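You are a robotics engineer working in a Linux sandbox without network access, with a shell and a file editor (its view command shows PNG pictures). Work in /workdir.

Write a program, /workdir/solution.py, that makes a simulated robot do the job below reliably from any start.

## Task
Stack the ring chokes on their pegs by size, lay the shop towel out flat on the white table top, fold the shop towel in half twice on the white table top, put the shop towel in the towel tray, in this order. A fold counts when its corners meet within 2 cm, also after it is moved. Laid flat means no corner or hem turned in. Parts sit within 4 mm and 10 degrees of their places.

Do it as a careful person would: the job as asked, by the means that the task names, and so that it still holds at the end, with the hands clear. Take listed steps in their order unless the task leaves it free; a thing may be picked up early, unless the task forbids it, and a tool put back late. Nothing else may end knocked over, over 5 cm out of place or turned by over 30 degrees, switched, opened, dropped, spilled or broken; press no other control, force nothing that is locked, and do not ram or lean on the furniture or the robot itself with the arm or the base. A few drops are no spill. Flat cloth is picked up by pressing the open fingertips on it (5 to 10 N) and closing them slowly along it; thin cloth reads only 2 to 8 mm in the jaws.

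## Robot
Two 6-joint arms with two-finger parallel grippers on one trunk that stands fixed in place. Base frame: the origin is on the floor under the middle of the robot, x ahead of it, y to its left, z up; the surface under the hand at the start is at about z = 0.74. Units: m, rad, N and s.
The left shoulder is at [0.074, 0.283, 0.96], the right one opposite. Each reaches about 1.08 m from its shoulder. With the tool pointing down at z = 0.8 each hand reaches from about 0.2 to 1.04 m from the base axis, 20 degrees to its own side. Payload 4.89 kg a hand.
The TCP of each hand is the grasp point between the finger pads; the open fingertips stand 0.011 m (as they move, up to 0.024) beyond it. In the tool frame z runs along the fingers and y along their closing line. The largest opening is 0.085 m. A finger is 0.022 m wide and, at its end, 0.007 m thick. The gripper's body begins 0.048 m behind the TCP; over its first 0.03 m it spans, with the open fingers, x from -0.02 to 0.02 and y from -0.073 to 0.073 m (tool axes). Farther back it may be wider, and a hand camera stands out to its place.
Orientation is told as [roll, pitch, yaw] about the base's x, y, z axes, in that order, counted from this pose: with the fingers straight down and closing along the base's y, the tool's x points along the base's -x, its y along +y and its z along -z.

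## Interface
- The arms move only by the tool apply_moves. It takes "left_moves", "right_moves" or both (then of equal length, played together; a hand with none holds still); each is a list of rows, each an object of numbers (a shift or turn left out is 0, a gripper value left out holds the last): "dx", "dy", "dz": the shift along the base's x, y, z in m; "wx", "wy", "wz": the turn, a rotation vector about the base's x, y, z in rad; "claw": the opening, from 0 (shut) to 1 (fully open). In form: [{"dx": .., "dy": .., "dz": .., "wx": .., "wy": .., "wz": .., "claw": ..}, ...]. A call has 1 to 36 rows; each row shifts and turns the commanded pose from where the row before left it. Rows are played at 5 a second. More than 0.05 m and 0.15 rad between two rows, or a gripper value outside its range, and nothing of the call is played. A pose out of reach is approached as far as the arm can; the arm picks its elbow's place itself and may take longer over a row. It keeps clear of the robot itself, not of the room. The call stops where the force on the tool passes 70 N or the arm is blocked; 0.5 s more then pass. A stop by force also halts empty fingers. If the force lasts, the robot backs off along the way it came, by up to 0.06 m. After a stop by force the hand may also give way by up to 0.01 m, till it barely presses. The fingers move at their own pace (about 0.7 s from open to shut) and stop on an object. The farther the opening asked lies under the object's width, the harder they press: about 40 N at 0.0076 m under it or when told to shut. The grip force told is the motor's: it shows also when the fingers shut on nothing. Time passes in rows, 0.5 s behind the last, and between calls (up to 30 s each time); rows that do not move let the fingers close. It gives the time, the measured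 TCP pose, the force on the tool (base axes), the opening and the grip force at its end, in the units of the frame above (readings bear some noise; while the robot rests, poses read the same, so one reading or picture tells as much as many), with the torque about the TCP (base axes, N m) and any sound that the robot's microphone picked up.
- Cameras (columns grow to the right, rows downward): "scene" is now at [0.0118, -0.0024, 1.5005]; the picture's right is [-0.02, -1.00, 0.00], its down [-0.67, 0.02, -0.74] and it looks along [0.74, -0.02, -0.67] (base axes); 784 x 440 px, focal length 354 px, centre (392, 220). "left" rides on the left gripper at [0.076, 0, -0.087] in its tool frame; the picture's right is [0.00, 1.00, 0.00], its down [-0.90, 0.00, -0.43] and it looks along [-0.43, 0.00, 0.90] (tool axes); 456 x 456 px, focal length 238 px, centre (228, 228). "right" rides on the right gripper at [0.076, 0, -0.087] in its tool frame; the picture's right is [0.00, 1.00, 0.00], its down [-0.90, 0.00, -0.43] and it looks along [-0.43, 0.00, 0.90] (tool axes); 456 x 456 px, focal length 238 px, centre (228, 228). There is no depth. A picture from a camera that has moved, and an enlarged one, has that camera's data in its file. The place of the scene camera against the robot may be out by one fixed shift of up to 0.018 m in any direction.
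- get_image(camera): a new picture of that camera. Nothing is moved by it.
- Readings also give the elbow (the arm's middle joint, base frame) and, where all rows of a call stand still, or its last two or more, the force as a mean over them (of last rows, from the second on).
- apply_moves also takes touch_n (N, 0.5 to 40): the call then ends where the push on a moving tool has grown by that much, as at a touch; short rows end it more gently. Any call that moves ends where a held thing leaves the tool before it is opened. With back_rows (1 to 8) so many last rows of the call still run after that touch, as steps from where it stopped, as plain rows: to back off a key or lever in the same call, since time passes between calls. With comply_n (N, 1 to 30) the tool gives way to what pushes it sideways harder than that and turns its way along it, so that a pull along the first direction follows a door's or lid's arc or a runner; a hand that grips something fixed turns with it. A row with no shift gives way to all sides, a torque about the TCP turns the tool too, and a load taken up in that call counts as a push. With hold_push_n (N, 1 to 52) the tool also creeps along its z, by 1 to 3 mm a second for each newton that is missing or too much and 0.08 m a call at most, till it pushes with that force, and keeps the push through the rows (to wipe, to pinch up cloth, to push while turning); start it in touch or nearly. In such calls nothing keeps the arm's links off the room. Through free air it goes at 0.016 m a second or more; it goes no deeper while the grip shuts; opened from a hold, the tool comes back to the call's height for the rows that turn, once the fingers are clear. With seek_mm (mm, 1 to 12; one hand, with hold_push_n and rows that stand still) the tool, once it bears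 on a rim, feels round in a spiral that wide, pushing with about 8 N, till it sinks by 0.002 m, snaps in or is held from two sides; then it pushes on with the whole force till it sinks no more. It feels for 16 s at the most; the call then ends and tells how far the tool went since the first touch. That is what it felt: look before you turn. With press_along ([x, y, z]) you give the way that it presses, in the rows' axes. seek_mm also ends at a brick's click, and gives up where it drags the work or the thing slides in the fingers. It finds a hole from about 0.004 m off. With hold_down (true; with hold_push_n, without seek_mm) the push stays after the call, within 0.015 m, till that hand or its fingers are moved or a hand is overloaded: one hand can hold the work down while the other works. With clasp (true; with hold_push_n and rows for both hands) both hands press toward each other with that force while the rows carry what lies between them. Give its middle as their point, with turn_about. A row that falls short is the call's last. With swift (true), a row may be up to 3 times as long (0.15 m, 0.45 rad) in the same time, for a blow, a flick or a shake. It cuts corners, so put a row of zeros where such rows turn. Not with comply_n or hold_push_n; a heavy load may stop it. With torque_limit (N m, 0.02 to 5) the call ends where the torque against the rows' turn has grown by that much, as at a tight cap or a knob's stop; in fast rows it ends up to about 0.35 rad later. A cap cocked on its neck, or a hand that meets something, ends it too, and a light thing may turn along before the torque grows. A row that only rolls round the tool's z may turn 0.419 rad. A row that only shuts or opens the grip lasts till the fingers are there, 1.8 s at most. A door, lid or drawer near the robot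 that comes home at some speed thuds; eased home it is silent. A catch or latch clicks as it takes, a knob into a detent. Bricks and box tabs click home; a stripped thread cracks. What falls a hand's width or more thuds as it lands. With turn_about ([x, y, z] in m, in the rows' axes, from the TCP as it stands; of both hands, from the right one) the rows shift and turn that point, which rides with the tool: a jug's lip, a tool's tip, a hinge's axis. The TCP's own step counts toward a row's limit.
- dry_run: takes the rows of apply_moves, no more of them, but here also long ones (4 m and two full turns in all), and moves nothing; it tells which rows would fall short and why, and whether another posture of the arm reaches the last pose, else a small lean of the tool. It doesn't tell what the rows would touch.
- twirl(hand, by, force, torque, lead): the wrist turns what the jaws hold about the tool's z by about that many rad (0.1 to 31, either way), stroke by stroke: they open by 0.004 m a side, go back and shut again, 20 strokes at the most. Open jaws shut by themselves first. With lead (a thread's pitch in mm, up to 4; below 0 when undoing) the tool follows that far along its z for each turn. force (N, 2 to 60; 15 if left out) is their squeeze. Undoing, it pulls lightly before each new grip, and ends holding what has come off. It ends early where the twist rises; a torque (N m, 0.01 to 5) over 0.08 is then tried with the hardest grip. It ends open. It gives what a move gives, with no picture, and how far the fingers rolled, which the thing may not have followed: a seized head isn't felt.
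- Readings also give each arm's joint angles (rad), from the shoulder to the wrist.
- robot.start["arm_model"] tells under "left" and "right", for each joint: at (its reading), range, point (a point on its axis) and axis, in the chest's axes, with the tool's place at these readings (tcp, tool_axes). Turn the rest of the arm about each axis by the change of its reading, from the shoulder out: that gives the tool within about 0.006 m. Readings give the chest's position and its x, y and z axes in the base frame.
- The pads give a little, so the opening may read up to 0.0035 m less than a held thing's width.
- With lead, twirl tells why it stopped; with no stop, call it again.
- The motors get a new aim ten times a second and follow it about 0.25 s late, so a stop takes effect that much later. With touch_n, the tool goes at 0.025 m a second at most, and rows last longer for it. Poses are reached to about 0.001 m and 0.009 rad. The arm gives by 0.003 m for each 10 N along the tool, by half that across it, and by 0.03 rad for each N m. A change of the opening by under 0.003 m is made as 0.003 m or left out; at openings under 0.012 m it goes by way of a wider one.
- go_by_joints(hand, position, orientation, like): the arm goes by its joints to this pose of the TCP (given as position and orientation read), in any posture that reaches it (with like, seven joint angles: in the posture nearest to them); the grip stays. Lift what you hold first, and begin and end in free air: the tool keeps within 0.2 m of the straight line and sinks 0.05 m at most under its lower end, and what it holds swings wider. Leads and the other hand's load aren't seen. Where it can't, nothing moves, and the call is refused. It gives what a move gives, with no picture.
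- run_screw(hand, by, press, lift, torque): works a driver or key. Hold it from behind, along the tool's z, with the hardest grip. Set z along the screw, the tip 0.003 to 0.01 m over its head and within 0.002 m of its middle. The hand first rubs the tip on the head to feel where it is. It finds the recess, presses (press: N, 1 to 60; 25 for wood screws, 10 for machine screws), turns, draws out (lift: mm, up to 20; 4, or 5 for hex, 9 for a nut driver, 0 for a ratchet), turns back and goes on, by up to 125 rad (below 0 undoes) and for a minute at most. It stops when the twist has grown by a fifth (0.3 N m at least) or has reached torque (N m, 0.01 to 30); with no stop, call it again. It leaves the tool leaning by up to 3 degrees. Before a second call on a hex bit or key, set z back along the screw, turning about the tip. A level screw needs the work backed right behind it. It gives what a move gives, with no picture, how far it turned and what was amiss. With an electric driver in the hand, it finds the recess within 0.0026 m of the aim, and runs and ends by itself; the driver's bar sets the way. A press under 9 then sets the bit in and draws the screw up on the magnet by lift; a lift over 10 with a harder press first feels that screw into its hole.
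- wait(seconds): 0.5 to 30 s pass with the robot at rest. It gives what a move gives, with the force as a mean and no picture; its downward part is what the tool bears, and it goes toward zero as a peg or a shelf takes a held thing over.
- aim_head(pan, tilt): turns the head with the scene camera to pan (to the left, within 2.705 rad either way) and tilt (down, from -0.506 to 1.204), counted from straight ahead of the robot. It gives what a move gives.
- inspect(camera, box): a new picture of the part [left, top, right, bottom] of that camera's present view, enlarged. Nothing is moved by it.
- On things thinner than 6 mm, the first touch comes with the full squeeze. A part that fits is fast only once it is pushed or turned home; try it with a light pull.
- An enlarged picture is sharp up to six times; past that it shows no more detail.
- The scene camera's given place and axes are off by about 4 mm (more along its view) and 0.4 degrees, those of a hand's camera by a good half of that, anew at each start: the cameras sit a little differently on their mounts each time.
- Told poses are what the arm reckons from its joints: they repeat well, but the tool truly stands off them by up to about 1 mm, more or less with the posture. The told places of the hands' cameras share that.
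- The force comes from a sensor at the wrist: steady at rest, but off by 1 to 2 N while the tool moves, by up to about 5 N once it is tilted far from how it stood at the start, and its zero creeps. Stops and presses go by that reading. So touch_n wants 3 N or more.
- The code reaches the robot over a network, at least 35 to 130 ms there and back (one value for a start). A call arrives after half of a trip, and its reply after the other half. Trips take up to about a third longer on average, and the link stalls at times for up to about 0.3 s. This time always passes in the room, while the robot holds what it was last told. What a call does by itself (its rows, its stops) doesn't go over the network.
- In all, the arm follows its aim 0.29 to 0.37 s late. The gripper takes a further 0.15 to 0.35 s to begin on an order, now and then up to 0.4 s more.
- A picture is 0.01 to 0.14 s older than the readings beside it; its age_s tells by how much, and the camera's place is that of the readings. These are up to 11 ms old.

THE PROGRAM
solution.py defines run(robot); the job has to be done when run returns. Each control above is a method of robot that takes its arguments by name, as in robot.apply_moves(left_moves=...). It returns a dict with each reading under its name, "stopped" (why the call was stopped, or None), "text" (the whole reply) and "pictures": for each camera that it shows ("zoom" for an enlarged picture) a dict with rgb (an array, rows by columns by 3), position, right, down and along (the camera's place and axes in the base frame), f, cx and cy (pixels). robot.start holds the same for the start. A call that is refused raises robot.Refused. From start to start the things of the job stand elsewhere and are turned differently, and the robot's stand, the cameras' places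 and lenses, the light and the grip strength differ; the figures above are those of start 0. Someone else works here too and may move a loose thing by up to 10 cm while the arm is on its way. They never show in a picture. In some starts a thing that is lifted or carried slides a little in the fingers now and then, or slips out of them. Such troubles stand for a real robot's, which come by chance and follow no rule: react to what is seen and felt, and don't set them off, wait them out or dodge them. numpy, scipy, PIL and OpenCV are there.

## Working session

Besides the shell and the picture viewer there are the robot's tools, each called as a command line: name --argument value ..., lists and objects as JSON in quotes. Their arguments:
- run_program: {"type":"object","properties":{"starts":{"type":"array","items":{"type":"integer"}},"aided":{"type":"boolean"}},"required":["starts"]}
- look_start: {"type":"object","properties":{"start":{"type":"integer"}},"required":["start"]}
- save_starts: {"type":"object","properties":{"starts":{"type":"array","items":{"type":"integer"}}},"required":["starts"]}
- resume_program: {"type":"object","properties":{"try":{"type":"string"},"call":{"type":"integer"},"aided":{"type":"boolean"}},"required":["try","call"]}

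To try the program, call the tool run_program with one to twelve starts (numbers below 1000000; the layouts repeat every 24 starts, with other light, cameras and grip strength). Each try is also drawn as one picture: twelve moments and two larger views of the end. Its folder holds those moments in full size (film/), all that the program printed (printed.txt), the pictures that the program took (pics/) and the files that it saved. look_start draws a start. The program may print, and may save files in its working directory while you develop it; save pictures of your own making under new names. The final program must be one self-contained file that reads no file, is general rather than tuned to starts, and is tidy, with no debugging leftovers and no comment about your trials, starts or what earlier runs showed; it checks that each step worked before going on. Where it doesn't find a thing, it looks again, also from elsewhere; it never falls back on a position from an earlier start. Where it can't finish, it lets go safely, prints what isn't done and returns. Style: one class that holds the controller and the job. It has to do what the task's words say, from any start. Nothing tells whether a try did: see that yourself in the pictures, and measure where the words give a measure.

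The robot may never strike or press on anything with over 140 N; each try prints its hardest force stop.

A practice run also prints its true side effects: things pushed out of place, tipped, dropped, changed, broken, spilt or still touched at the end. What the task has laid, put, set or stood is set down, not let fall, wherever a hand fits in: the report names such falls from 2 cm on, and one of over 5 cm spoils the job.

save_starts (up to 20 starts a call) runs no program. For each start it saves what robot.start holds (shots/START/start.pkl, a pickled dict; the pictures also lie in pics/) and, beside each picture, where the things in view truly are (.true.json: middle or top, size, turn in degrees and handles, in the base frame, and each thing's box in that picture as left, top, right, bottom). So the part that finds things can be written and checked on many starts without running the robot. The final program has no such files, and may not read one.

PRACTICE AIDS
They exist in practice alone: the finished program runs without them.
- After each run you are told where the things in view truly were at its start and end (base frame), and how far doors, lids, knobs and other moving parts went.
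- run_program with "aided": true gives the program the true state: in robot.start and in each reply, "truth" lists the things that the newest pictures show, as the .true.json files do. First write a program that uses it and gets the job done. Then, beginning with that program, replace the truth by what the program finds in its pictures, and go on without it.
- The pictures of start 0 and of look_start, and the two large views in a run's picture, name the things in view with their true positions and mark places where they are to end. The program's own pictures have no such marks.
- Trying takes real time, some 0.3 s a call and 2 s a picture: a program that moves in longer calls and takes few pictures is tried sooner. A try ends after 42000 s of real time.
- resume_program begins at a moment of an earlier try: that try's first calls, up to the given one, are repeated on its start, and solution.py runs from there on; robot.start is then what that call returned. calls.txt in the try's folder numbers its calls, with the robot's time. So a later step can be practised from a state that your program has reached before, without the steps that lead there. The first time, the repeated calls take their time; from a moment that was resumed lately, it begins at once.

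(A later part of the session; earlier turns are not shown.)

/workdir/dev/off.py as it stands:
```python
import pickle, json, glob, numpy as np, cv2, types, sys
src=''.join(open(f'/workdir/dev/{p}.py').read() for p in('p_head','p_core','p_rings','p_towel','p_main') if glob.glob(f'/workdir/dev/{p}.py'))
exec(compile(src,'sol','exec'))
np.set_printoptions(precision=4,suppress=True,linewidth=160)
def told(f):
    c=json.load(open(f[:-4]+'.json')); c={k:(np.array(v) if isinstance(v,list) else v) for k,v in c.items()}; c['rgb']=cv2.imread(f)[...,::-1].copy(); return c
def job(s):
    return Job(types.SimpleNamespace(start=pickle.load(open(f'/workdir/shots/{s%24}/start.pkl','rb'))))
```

```bash
cd /workdir/dev; cp p_towel.py old_towel_q4.py; grep -n -i -E "getcwd|start.*=|variant" x7.py | head; cat t10.py; sed -n 1,80p mock.py
```

```text
from mock import *
j=mkjob(); j.robot.verbose=len(sys.argv)>1; j.park(); j.tray=TRAY; j.edge=j.felt_edge=.59; j.robot.n=0; j.vs_tray=lambda:''
j.peek=lambda tag,*a:print('  ',tag,j.state(HANDS))
for h in HANDS: j.robot.st[h+'_grasp_force']=0
def seq(*T):
    T=list(T); j.see_towel=lambda *a:fake(T.pop(0))
def sh(x0,x1,y0,y1): return [(x0,y1),(x0,y0),(x1,y0+.016),(x1,y1+.016)]
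seq(rect(.64,.96,-.25,0),rect(.64,.96,-.25,0),rect(.56,.89,-.25,0),rect(.6,.92,-.25,0),rect(.573,.89,-.25,0),rect(.64,.99,-.33,.1),rect(.61,1.03,-.25,.1),rect(.61,1.03,-.25,.1),rect(.573,1.0,-.25,.1),rect(.588,1.047,-.27,.08),rect(.6,1.058,-.25,.1)); print('F'); t=j.lay_flat()
seq(sh(.6,1.058,-.27,.08),sh(.573,1.031,-.27,.08),rect(.80,1.031,-.25,.1)); print('fold1'); print(j.fold_once())
HEM_READING[2]=HEM_READING[4]=(0,1)
P=rect(.74,.92,-.14,.09)
seq(rect(.80,1.031,-.25,.1),rect(.61,.96,-.14,.09),rect(.61,.96,-.14,.09),rect(.576,.926,-.14,.09),P,P); print('fold2'); print(j.fold_again())
def tray(y): return SimpleNamespace(middle=np.array([.795,y]),along=np.array([1.,0]),half=np.array([.151,.13]))
TT=[tray(-.535),tray(-.535),tray(-.215),tray(-.215),tray(-.215),tray(-.535)]; j.see_tray=lambda:TT.pop(0)
I=rect(.7,.88,-.33,-.1)
seq(P,rect(.61,.79,-.045,.185),rect(.56,.74,-.045,.185),I,I); print('tray'); print(j.put_in_tray())
print(j.now['t'])
# kinematic mock to shake out exceptions and signs
from off import *
import builtins
class Mock:
    class Refused(Exception): pass
    def __init__(s, n=0):
        s.start = pickle.load(open(f'/workdir/shots/{n}/start.pkl','rb')); s.st = {k:v for k,v in s.start.items() if k not in('pictures','arm_model')}; s.n=0; s.truth=None; s.verbose=True
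    def apply_moves(s, **k):
        s.n+=1; st=dict(s.st); st['stopped']=None; st['text']=''
        L=[len(k[h+'_moves']) for h in HANDS if h+'_moves' in k]; assert len(set(L))==1 and 1<=L[0]<=36, L
        for h in HANDS:
            for r in k.get(h+'_moves',[]):
                d=np.array([r.get(a,0) for a in ROW_KEYS]); assert np.linalg.norm(d[:3])<=.05 and np.linalg.norm(d[3:])<=.15,d
                st[h+'_position']=np.array(st[h+'_position'])+d[:3]
                st[h+'_orientation']=(Rotation.from_rotvec(d[3:])*Rotation.from_euler('xyz',st[h+'_orientation'])).as_euler('xyz')
                if 'claw' in r: assert 0<=r['claw']<=1; st[h+'_gripper_width']=max(.002,r['claw']*.085)
        sp=gap(st['left_position'][:2],st['right_position'][:2]); T=3.0*(sp>.3)*(sp<.5)
        st['left_force']=[0,-T,0]; st['right_force']=[0,T,0]
        st['t']+=L[0]*.2+.6; s.st=st; return st
def fake(corners):
    cell=.001; mid=np.mean(corners,axis=0); steps=np.arange(-310,311)*cell
    xy=np.stack(np.meshgrid(steps,steps,indexing='ij'),-1)+mid
    m=np.zeros(xy.shape[:2],np.uint8); cv2.fillPoly(m,[np.round((np.array(corners)-xy[0,0])/cell)[:,::-1].astype(np.int32)],1)
    col=np.zeros(xy.shape[:2]+(3,),np.float32); col[m>0]=(.6,.02,0)
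    return Job.towel_in(SimpleNamespace(xy=xy,cell=cell,colours=col))
def rect(x0,x1,y0,y1): return [(x0,y1),(x0,y0),(x1,y0),(x1,y1)]
def mkjob(n=0):
    j=Job(Mock(n)); j.P={}; j.table=np.array([[.6,-.77],[1.18,.51]])
    j.board=SimpleNamespace(middle=np.array([.92,.235]),across=np.array([1.,0]),half=np.array([.04,.1]))
    j.vs_towel=j.vs_points=lambda *a:''
    j.state=lambda hs:' '.join(f"{h[0]}:{np.round(j.tip(h)*1000).astype(int).tolist()} yaw{j.pose(h)[3]:.2f} lean{np.round(j.pose(h)[4:],2)}" for h in hs)
    j.look_around=lambda *a,**k:None
    mv=j.move
    def move(paths,**k):
        r=mv(paths,**k)
        if j.robot.verbose: print('     >',j.state(paths))
        return r
    j.move=move
    return j
TRAY=SimpleNamespace(middle=np.array([.795,-.535]),along=np.array([1.,0]),corners=np.array(rect(.64,.95,-.67,-.40)),half=np.array([.155,.135]))
```

```bash
cd /workdir; ls dev; wc -l dev/p_*.py solution.py; cat dev/mk.sh; cat dev/p_head.py
```

```text
base.py
c1.py
c2.py
c3.py
c4.py
c5.py
cat.py
col.py
crop.py
e1.py
e2.py
e3.py
e4.py
hc.py
ik.py
kin.py
lp.py
m0.png
m1.png
m_all.py
m_rings.py
mk.sh
mock.py
mont.py
off.py
old_towel_pinch.py
old_towel_q1.py
old_towel_q2.py
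old_towel_q3.py
old_towel_q4.py
p_core.py
p_dev.py
p_head.py
p_main.py
p_rings.py
p_towel.py
sc.py
seq.py
sum1.py
t1.py
t10.py
t11.py
t12.py
t13.py
t14.py
t15.py
t2.py
t3.py
t4.py
t5.py
t6.py
t7.py
t8.py
t9.py
takes.py
tv.py
v.png
v2.png
variant.json
x1.py
x2.py
x3.py
x4.py
x5.py
x6.py
x7.py
x8.py
x_base.py
x_base2.py
x_quick.py
   253 dev/p_core.py
    61 dev/p_dev.py
   214 dev/p_head.py
    56 dev/p_main.py
   392 dev/p_rings.py
   438 dev/p_towel.py
  1414 solution.py
  2828 total
#!/bin/bash
# mk.sh [extra.py] : dev build with logging ;  mk.sh final : stripped build
cd /workdir/dev
if [ "$1" = final ]; then
  cat p_head.py p_core.py p_rings.py p_towel.py p_main.py | grep -v '# DEV' > ../solution.py
else
  cat p_head.py p_core.py p_rings.py p_towel.py p_main.py p_dev.py "$@" > ../solution.py
fi
cd /tmp && python3 - <<'PY'
import ast, re, importlib.util
src = open('/workdir/solution.py').read()
spec = importlib.util.spec_from_file_location('s', '/workdir/solution.py'); m = importlib.util.module_from_spec(spec); spec.loader.exec_module(m)
attrs = set(re.findall(r'self\.(\w+)\(', src))
missing = [a for a in attrs if not hasattr(m.Job, a)]
assert not missing, missing
print('built', len(src.split('\n')), 'lines; all', len(attrs), 'called methods exist')
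PY
"""Stack the ring chokes on their pegs, lay the shop towel flat, fold it twice, put it in the tray.

A pose is (x, y, z, yaw, lean_x, lean_y): the TCP, the turn about the vertical, and the lean of
the fingers away from straight down, as a horizontal vector whose length is the angle.
Pictures are read by colour relative to the white table top, which cancels shadows and casts.
"""
from types import SimpleNamespace

import cv2
import numpy as np
from scipy import ndimage, optimize
from scipy.spatial.transform import Rotation

HANDS = ("left", "right")
ROW_KEYS = ("dx", "dy", "dz", "wx", "wy", "wz")
SIDE = {"left": 1, "right": -1}
PARK = {"left": (0.50, 0.42, 1.02), "right": (0.46, -0.55, 1.02)}
DOWN = [0, 0, -1]
AHEAD = np.array([1.0, 0.0])
FULL_OPENING = 0.085
TIP = 0.024                                    # shut fingertips beyond the TCP
FINGER = 0.007                                 # a fingertip's thickness
PAD_GIVE = 0.0013                              # how far the hand goes on before a light touch is felt
TABLE_HEIGHT = 0.74                            # first guess; it is measured by touch
BOARD_THICKNESS = 0.018
CHOKE_NAMES = ("small", "medium", "large")
CHOKE_RADIUS = (0.0173, 0.0222, 0.0274)
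CHOKE_HEIGHT = (0.013, 0.016, 0.018)
TOWEL_LENGTH, TOWEL_WIDTH = 0.459, 0.351
LAYER = 0.002                                  # the cloth's thickness as it lies
TRAY_HEIGHT = 0.035
# By the number of layers: how far a hem is slid past the table's edge, and what it reads in the jaws.
OVERHANG = {1: 0.017, 2: 0.017, 4: 0.032}
HEM_READING = {1: (0.0003, 0.0028), 2: (0.0022, 0.0041), 4: (0.003, 0.009)}
BITE = 0.021                                   # cloth between the pads
HOVER = 0.021                                  # the fingertips' height as they let go of a hem
FLAP = 0.0265                                  # how far the hem then lands beyond them
MARGIN = 0.020                                 # along a hem, from the corner to the pads' middle
HEM_LEAN = 0.95
HEM_OPENING = 0.05
# Trailing hanging cloth onto a surface: (part of the way, part of the height).
TRAIL = ((0.015, 1.01), (0.14, 0.93), (0.26, 0.85), (0.57, 0.56), (0.86, 0.2), (0.965, 0.045), (1, 0))
# Carrying a hem over a fold: (part of the way, height over the fold's radius, lean).
ARCH = ((0.01, 0.03, 0.9), (0.25, 0.55, 0.45), (0.48, 0.93, 0), (0.63, 0.79, 0), (0.78, 0.53, 0), (0.93, 0.2, 0), (1, 0, 0))


def unit(v):
    return np.asarray(v, float) / np.linalg.norm(v)


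def heading(angle):
    return np.array([np.cos(angle), np.sin(angle)])


def bearing(v):
    return np.arctan2(v[1], v[0])


def left_of(v):
    return np.array([-v[1], v[0]])


def turned(v, angle):
    return np.cos(angle) * np.asarray(v) + np.sin(angle) * left_of(v)


def gap(a, b):
    return float(np.linalg.norm(np.subtract(a, b)))


def nearest(points, point):
    return points[np.linalg.norm(points - point, axis=1).argmin()]


def disc(radius):
    size = 2 * int(round(radius)) + 1
    return cv2.getStructuringElement(cv2.MORPH_ELLIPSE, (size, size))


def morph(mask, operation, radius):
    return cv2.morphologyEx(mask.astype(np.uint8), operation, disc(radius)) > 0


def blobs(mask, least=1):
    """The connected parts of a mask with at least so many cells, largest first."""
    labels, _ = ndimage.label(mask)
    sizes = np.bincount(labels.ravel())[1:]
    return [labels == i + 1 for i in np.argsort(-sizes) if sizes[i] >= least]


def turn_of(pose):
    return Rotation.from_rotvec([pose[5], -pose[4], 0]) * Rotation.from_rotvec([0, 0, pose[3]])


def finger_axis(pose):
    return turn_of(pose).apply([0, 0, -1])


def tip_length(opening):
    """How far the fingertips stand beyond the TCP at an opening."""
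    return TIP - 0.057 + np.sqrt(0.057 ** 2 - (opening / 2 - 0.0065) ** 2)


def pose_at(point, yaw, lean=(0, 0), beyond=TIP):
    """The pose that puts the spot `beyond` the TCP at a point."""
    pose = np.r_[point, yaw, lean].astype(float)
    pose[:3] -= beyond * finger_axis(pose)
    return pose


def project(pic, points):
    local = (np.asarray(points) - pic.position) @ pic.axes.T
    return pic.centre + pic.f * local[..., :2] / np.maximum(local[..., 2:], 1e-3)


def rays(pic, pixels):
    local = (np.asarray(pixels, float) - pic.centre) / pic.f
    return local @ pic.axes[:2] + pic.axes[2]


def on_level(pic, pixels, z):
    """Where the rays through some pixels meet the height z."""
    ray = rays(pic, pixels)
    return pic.position + ray * (z - pic.position[2]) / np.minimum(ray[..., 2:], -1e-3)


def read(image, pixels):
    """An image's values at a 2-D array of pixels; NaN outside of it."""
    return cv2.remap(image.astype(np.float32), (pixels - 0.5).astype(np.float32), None,
                     cv2.INTER_LINEAR, borderValue=(np.nan,) * 4)


def top_view(pic, middle, half, z, cell):
    """A picture's colours redrawn on a level grid, whose first index runs along x."""
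    counts = np.round(np.broadcast_to(half, 2) / cell).astype(int)
    steps = [np.arange(-n, n + 1) * cell for n in counts]
    xy = np.stack(np.meshgrid(*steps, indexing="ij"), -1) + np.asarray(middle)[:2]
    colours = read(pic.colours, project(pic, np.dstack([xy, np.full(xy.shape[:2], z)])))
    return SimpleNamespace(xy=xy, cell=cell, colours=colours)


def cell_values(view, grid, points):
    """The values of a top view's grid at some points."""
    index = (np.asarray(points)[..., :2] - view.xy[0, 0]) / view.cell
    return ndimage.map_coordinates(grid.astype(float), np.moveaxis(np.atleast_2d(index), -1, 0),
                                   order=1, mode="nearest")


def is_table(colours, tolerance=0.06):
    return (np.hypot(colours[..., 0], colours[..., 1]) < tolerance) & (colours[..., 2] > -0.95)


def is_copper(colours):
    return (colours[..., 0] > 0.33) & (colours[..., 1] > 0.22)


def is_wood(colours):
    red, yellow = colours[..., 0], colours[..., 1]
    return (yellow > 0.14) & (red > 0.3 * yellow) & (red < 1.05 * yellow) & (red < 0.33)


def is_red(colours):
    return (colours[..., 0] > 0.33) & (colours[..., 1] < 0.3 * colours[..., 0])


def is_blue(colours):
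    return (colours[..., 0] < -0.11) & (colours[..., 1] < -0.11)


def cloth_mask(view):
    """The cells of a top view that show the towel: red squares, pale stripes and a pale hem."""
    red, yellow = view.colours[..., 0], view.colours[..., 1]
    squares = morph(is_red(view.colours), cv2.MORPH_OPEN, 0.002 / view.cell)
    parts = blobs(morph(squares, cv2.MORPH_CLOSE, 0.009 / view.cell), 0.004 / view.cell ** 2)
    if not parts:
        return squares & False
    tinted = (red > 0.07) & (yellow < 0.07) & morph(parts[0], cv2.MORPH_DILATE, 0.012 / view.cell)
    cloth = morph(morph(parts[0] | tinted, cv2.MORPH_CLOSE, 0.002 / view.cell), cv2.MORPH_OPEN, 0.002 / view.cell)
    return ndimage.binary_fill_holes(blobs(cloth)[0])


def outline_of(view, mask):
    """A mask's outline, anticlockwise, as points one millimetre apart."""
    contour = max(cv2.findContours(mask.astype(np.uint8), cv2.RETR_EXTERNAL, cv2.CHAIN_APPROX_NONE)[0], key=len)
    points = ndimage.gaussian_filter1d(view.xy[contour[:, 0, 1], contour[:, 0, 0]], 1, axis=0, mode="wrap")
    if cv2.contourArea(points.astype(np.float32), oriented=True) < 0:
        points = points[::-1]
    points = np.vstack([points, points[0]])
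    run = np.r_[0, np.cumsum(np.linalg.norm(np.diff(points, axis=0), axis=1))]
    return np.transpose([np.interp(np.arange(0, run[-1], 0.001), run, part) for part in points.T])


def stretch(outline, index, first, last):
    """The part of an outline from `first` to `last` metres past one of its points."""
    return outline.take(index + np.linspace(first * 1000, last * 1000, 20).round().astype(int), axis=0, mode="wrap")


def direction(points):
    """The way that a run of points takes."""
    way = np.linalg.svd(points - points.mean(axis=0))[2][0]
    return way * np.sign(way @ (points[-1] - points[0]))


def missing_tip(outline, index):
    """How far a corner falls short of where its two sides would meet."""
    sides = [stretch(outline, index, 0.025 * way, 0.085 * way) for way in (-1, 1)]
    normals = np.array([left_of(direction(side)) for side in sides])
    if abs(np.linalg.det(normals)) < 0.7:
        return np.inf
    tip = np.linalg.solve(normals, [normal @ side.mean(axis=0) for normal, side in zip(normals, sides)])
    inside = cv2.pointPolygonTest(outline.astype(np.float32), tuple(map(float, tip)), True)
    return max(0.0, -inside)
```

```bash
cd /workdir; cat dev/p_core.py
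```

```text
class Job:
    def __init__(self, robot):
        self.robot = robot
        self.now = robot.start
        self.table_z = TABLE_HEIGHT
        self.table = None                      # (near, right) and (far, left) corner of the top
        self.mount = {camera: np.zeros(6) for camera in HANDS + ("scene",)}
        self.white = {}
        self.scene = robot.start["pictures"]["scene"]
        self.hand_view = {hand: self.camera_in_tool(hand) for hand in HANDS}
        self.overview = None
        self.pegs = None
        self.board = None
        self.towel_spot = None

    # ---------------------------------------------------------------- moving

    def pose(self, hand):
        turn = Rotation.from_euler("xyz", self.now[f"{hand}_orientation"])
        axis = turn.apply([0, 0, -1])
        lean = axis[:2] * np.arccos(np.clip(-axis[2], -1, 1)) / max(np.hypot(*axis[:2]), 1e-9)
        yaw = (turn_of(np.r_[0, 0, 0, 0, lean]).inv() * turn).as_rotvec()[2]
        return np.r_[self.now[f"{hand}_position"], yaw, lean]

    def tip(self, hand):
        return self.pose(hand)[:3] + TIP * finger_axis(self.pose(hand))

    def opening(self, hand):
        return self.now[f"{hand}_gripper_width"]

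    def force(self, hand):
        return np.array(self.now[f"{hand}_force"])

    def play(self, rows, **options):
        """Play rows for one or both hands; returns why they were stopped, or None."""
        for first in range(0, max(map(len, rows.values())), 36):
            calls = {f"{hand}_moves": part[first:first + 36] for hand, part in rows.items()}
            self.now = self.robot.apply_moves(**calls, **options)
            if self.now["stopped"]:
                return self.now["stopped"]
        return None

    def move(self, paths, step=0.048, opening=None, gradually=False, rest=1, **options):
        """Lead the hands together through their poses; returns why they were stopped, or None."""
        legs = {hand: np.vstack([self.pose(hand), path]) for hand, path in paths.items()}
        spans = np.array([np.diff(leg, axis=0) for leg in legs.values()])
        turns = np.abs(spans[..., 3]) + np.linalg.norm(spans[..., 4:], axis=-1)
        needed = np.maximum(np.linalg.norm(spans[..., :3], axis=-1) / step, turns / 0.145)
        marks = np.r_[0, np.cumsum(np.maximum(np.ceil(needed.max(axis=0)), 1))]
        rows = {}
        for hand, leg in legs.items():
            poses = np.array([np.interp(np.arange(marks[-1] + 1), marks, part) for part in leg.T]).T
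            shifts = [np.r_[b[:3] - a[:3], (turn_of(b) * turn_of(a).inv()).as_rotvec()]
                      for a, b in zip(poses, poses[1:])] + [np.zeros(6)] * rest
            rows[hand] = [dict(zip(ROW_KEYS, map(float, shift))) for shift in shifts]
            if opening is not None:
                widths = np.linspace(self.opening(hand), opening, len(poses) if gradually else 2)[1:]
                for row, width in zip(rows[hand], widths):
                    row["claw"] = float(np.clip(width / FULL_OPENING, 0, 1))
        return self.play(rows, **options)

    def follow(self, paths, **options):
        """Like move, but it goes on where the robot reports that cloth has left a hand."""
        hand = next(iter(paths))
        for _ in range(4):
            leg = np.vstack([self.pose(hand), paths[hand]])
            stopped = self.move(paths, **options)
            if "left the tool" not in (stopped or ""):
                break
            leg = (leg - self.pose(hand)) * (1, 1, 1, 0.1, 0, 0)
            away = np.linalg.norm(leg, axis=1)
            done = (away[:-1] + away[1:] - np.linalg.norm(np.diff(leg, axis=0), axis=1)).argmin()
            paths = {name: path[done:] for name, path in paths.items()}
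        return stopped

    def grip(self, hands, opening):
        return self.play({hand: [{"claw": min(1.0, opening / FULL_OPENING)}] for hand in hands})

    def shifted(self, hand, shift):
        return self.pose(hand) + np.r_[shift, 0, 0, 0]

    def settle_at(self, hand, pose):
        """Bring the hand exactly to a pose that it is already close to."""
        for _ in range(3):
            if gap(self.pose(hand)[:3], pose[:3]) < 0.0004:
                break
            self.move({hand: [pose]})

    def spare_reach(self, hand, pose):
        """How much farther the arm could stretch at a pose; below zero it is out of reach."""
        model = self.robot.start["arm_model"][hand]
        points, normal = np.array(model["point"]), unit(model["axis"][1])
        links = np.diff(points[[1, 3, 4]], axis=0)
        arm = np.linalg.norm(links - np.outer(links @ normal, normal), axis=1).sum()
        sideways = (points[5] - points[0]) @ normal
        axis = finger_axis(pose)
        wrist = pose[:3] - (points[5][2] - model["tcp"][2]) * axis
        wrist = wrist - self.robot.start["chest position"] - points[0]
        plane = bearing(wrist) - np.arcsin(sideways / np.hypot(*wrist[:2]))
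        normal = np.r_[left_of(heading(plane)), 0]
        wrist = wrist - sideways * normal - gap(points[6][:2], points[5][:2]) * unit(np.cross(axis, normal))
        return arm - 0.003 - np.linalg.norm(wrist)

    def outward(self, hand, point):
        return unit(np.asarray(point)[:2] - self.robot.start["arm_model"][hand]["point"][0][:2])

    def within_reach(self, hand, pose, direction=None):
        """The pose, leaned about the fingertips just enough to be reached; None if it can't be."""
        pose = np.asarray(pose, float)
        tip = pose[:3] + TIP * finger_axis(pose)
        direction = self.outward(hand, tip) if direction is None else direction
        for angle in np.arange(0, 0.9, 0.03):
            leaned = pose_at(tip, pose[3], pose[4:] + angle * direction)
            if self.spare_reach(hand, leaned) > 0:
                return leaned
        return None

    def travel(self, goals, opening=None, height=0.10):
        """Go to poses by way of a safe height of the fingertips over the table."""
        paths = {}
        for hand, goal in goals.items():
            ends = np.array([self.pose(hand), goal], float)
            ends[:, 2] = np.maximum(ends[:, 2], self.table_z + height + TIP)
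            ends = [self.within_reach(hand, end) for end in ends]
            if any(end is None for end in ends):
                raise RuntimeError(f"{np.round(goal[:3], 2)} is out of the {hand} hand's reach")
            paths[hand] = ends + [goal]
        return self.move(paths, opening=opening)

    def park(self, hands=HANDS):
        away = {hand: np.r_[PARK[hand], self.pose(hand)[3], 0, 0]
                for hand in hands if gap(self.pose(hand)[:3], PARK[hand]) > 0.02}
        if away:
            self.travel(away)

    # ---------------------------------------------------------------- looking

    def camera_in_tool(self, hand):
        told = self.robot.start["pictures"][hand]
        back = Rotation.from_euler("xyz", self.robot.start[f"{hand}_orientation"]).inv()
        return SimpleNamespace(
            position=back.apply(told["position"] - np.array(self.robot.start[f"{hand}_position"])),
            axes=back.apply([told["right"], told["down"], told["along"]]),
            f=told["f"], centre=np.array([told["cx"], told["cy"]]), shape=told["rgb"].shape)

    @staticmethod
    def mounted(told, mount):
        """A picture's camera, corrected by a shift and a turn in its own axes."""
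        axes = np.array([told["right"], told["down"], told["along"]])
        return SimpleNamespace(position=told["position"] + mount[:3] @ axes,
                               axes=Rotation.from_rotvec(mount[3:]).as_matrix() @ axes,
                               f=told["f"], centre=np.array([told["cx"], told["cy"]]), told=told)

    def develop(self, camera, told):
        """A picture with its corrected camera and its (red, yellow, light) relative to the table."""
        pic = self.mounted(told, self.mount[camera])
        logs = np.log(told["rgb"].astype(np.float32) + 4)
        colours = np.dstack([logs[..., 0] - logs[..., 1], logs[..., 1] - logs[..., 2], logs.max(axis=2)])
        colours = cv2.GaussianBlur(colours, (0, 0), 1.0)
        pixels = np.stack(np.meshgrid(*(np.arange(0, n, 3) for n in colours.shape[1::-1])), -1)
        spots = on_level(pic, pixels, self.table_z)[..., :2]
        low, high = self.table if self.table is not None else ((0.6, -0.5), (1.1, 0.5))
        seen = colours[::3, ::3][((spots > low) & (spots < high)).all(axis=-1)]
        white = self.white.get(camera, np.array([0.1, 0.1, 4.7]))
        near = np.hypot(*(seen[:, :2] - white[:2]).T) < (0.05 if camera in self.white else 0.2)
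        seen = seen[near & (seen[:, 2] > white[2] - 0.6)]
        if len(seen) > 1000:
            counts, reds, yellows = np.histogram2d(seen[:, 0], seen[:, 1], bins=24)
            i, j = np.unravel_index(ndimage.gaussian_filter(counts, 1).argmax(), counts.shape)
            white = np.median(seen[np.hypot(seen[:, 0] - reds[i], seen[:, 1] - yellows[j]) < 0.04], axis=0)
            self.white[camera] = white
        pic.colours = colours - white.astype(np.float32)
        return pic

    def look(self, camera, points):
        """An enlarged picture of the part of a camera's view that holds some points."""
        if camera == "scene":
            lens, shape = self.mounted(self.scene, self.mount[camera]), self.scene["rgb"].shape
        else:
            fixed, pose = self.hand_view[camera], self.pose(camera)
            lens = SimpleNamespace(position=pose[:3] + turn_of(pose).apply(fixed.position), f=fixed.f,
                                   axes=turn_of(pose).apply(fixed.axes), centre=fixed.centre)
            shape = fixed.shape
        pixels, size = project(lens, points), np.array(shape[1::-1])
        span = size * np.clip((np.ptp(pixels, axis=0) / size).max(), 1 / 6, 1)
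        corner = np.clip((pixels.min(axis=0) + pixels.max(axis=0) - span) / 2, 0, size - span)
        reply = self.robot.inspect(camera=camera, box=[int(v) for v in np.r_[corner, corner + span]])
        return self.develop(camera, reply["pictures"]["zoom"])

    def look_around(self, camera, middle, half, z=None):
        corners = np.asarray(middle)[:2] + half * np.array([[1, 1], [1, -1], [-1, 1], [-1, -1]])
        return self.look(camera, np.c_[corners, np.full(4, self.table_z if z is None else z)])

    def find_table(self, pic):
        view = top_view(pic, (0.9, 0), (0.6, 1.1), self.table_z, 0.004)
        parts = blobs(morph(is_table(view.colours, 0.035), cv2.MORPH_OPEN, 4), 5000)
        if not parts:
            return None
        top = morph(parts[0], cv2.MORPH_CLOSE, 8)
        bounds = []
        for axis in (0, 1):
            values = np.ma.array(view.xy[..., axis], mask=~top)
            bounds.append([np.percentile(values.min(axis=axis).compressed(), 35),
                           np.percentile(values.max(axis=axis).compressed(), 65)])
        return np.array(bounds).T

    def face_table(self):
        """Turn the head to the table and find the edges of its top."""
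        self.park()
        for pan in (0.0, -0.4, 0.4):
            self.now = self.robot.aim_head(pan=pan, tilt=0.75)
            self.now = self.robot.wait(seconds=0.5)
            self.scene = self.robot.get_image(camera="scene")["pictures"]["scene"]
            self.table = self.find_table(self.develop("scene", self.scene))
            if self.table is not None:
                return
        raise RuntimeError("the white table top was not found")

    def survey(self):
        """With the hands out of the way, a top view of the whole table."""
        self.park()
        middle, half = self.table.mean(axis=0), np.ptp(self.table, axis=0) / 2
        pic = self.look_around("scene", middle, half)
        self.overview = self.table_view(pic, middle, half, self.table_z + 0.008, 0.002)
        return pic

    def table_view(self, pic, middle, half, z, cell):
        """A top view in which all that lies beyond the table's edges is blank."""
        view = top_view(pic, middle, half, z, cell)
        below = on_level(pic, project(pic, np.dstack([view.xy, np.full(view.xy.shape[:2], z)])), self.table_z)
        inside = (below[..., :2] > self.table[0] + 0.004) & (below[..., :2] < self.table[1] - 0.004)
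        view.colours[~inside.all(axis=-1)] = np.nan
        return view

    def free_spot(self, hand, near, radius):
        """The bare spot of the table nearest to a point that the hand reaches with ease."""
        view = self.overview
        room = ndimage.distance_transform_edt(np.pad(is_table(view.colours), 1))[1:-1, 1:-1] * view.cell
        spots, room = view.xy[::4, ::4].reshape(-1, 2), room[::4, ::4].ravel()
        cost = np.linalg.norm(spots - near[:2], axis=1) + 30 * np.maximum(radius - room, 0)
        for spot in spots[np.argsort(cost)]:
            beside_pegs = self.pegs and min(gap(spot, peg.xy) for peg in self.pegs) < 0.11
            if not beside_pegs and self.spare_reach(hand, np.r_[spot, self.table_z + 0.15, 0, 0, 0]) > 0.02:
                return spot
        raise RuntimeError("there is no free spot on the table")

    def feel_table(self, near):
        spot = self.free_spot("left", near, 0.06)
        self.travel({"left": pose_at(np.r_[spot, self.table_z + 0.03], 0)}, opening=0.02)
        if not self.move({"left": [self.shifted("left", (0, 0, -0.06))]}, step=0.004, touch_n=4):
            raise RuntimeError("the table was not felt where it was seen")
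        self.table_z = self.pose("left")[2] - tip_length(self.opening("left")) + 0.0003
```

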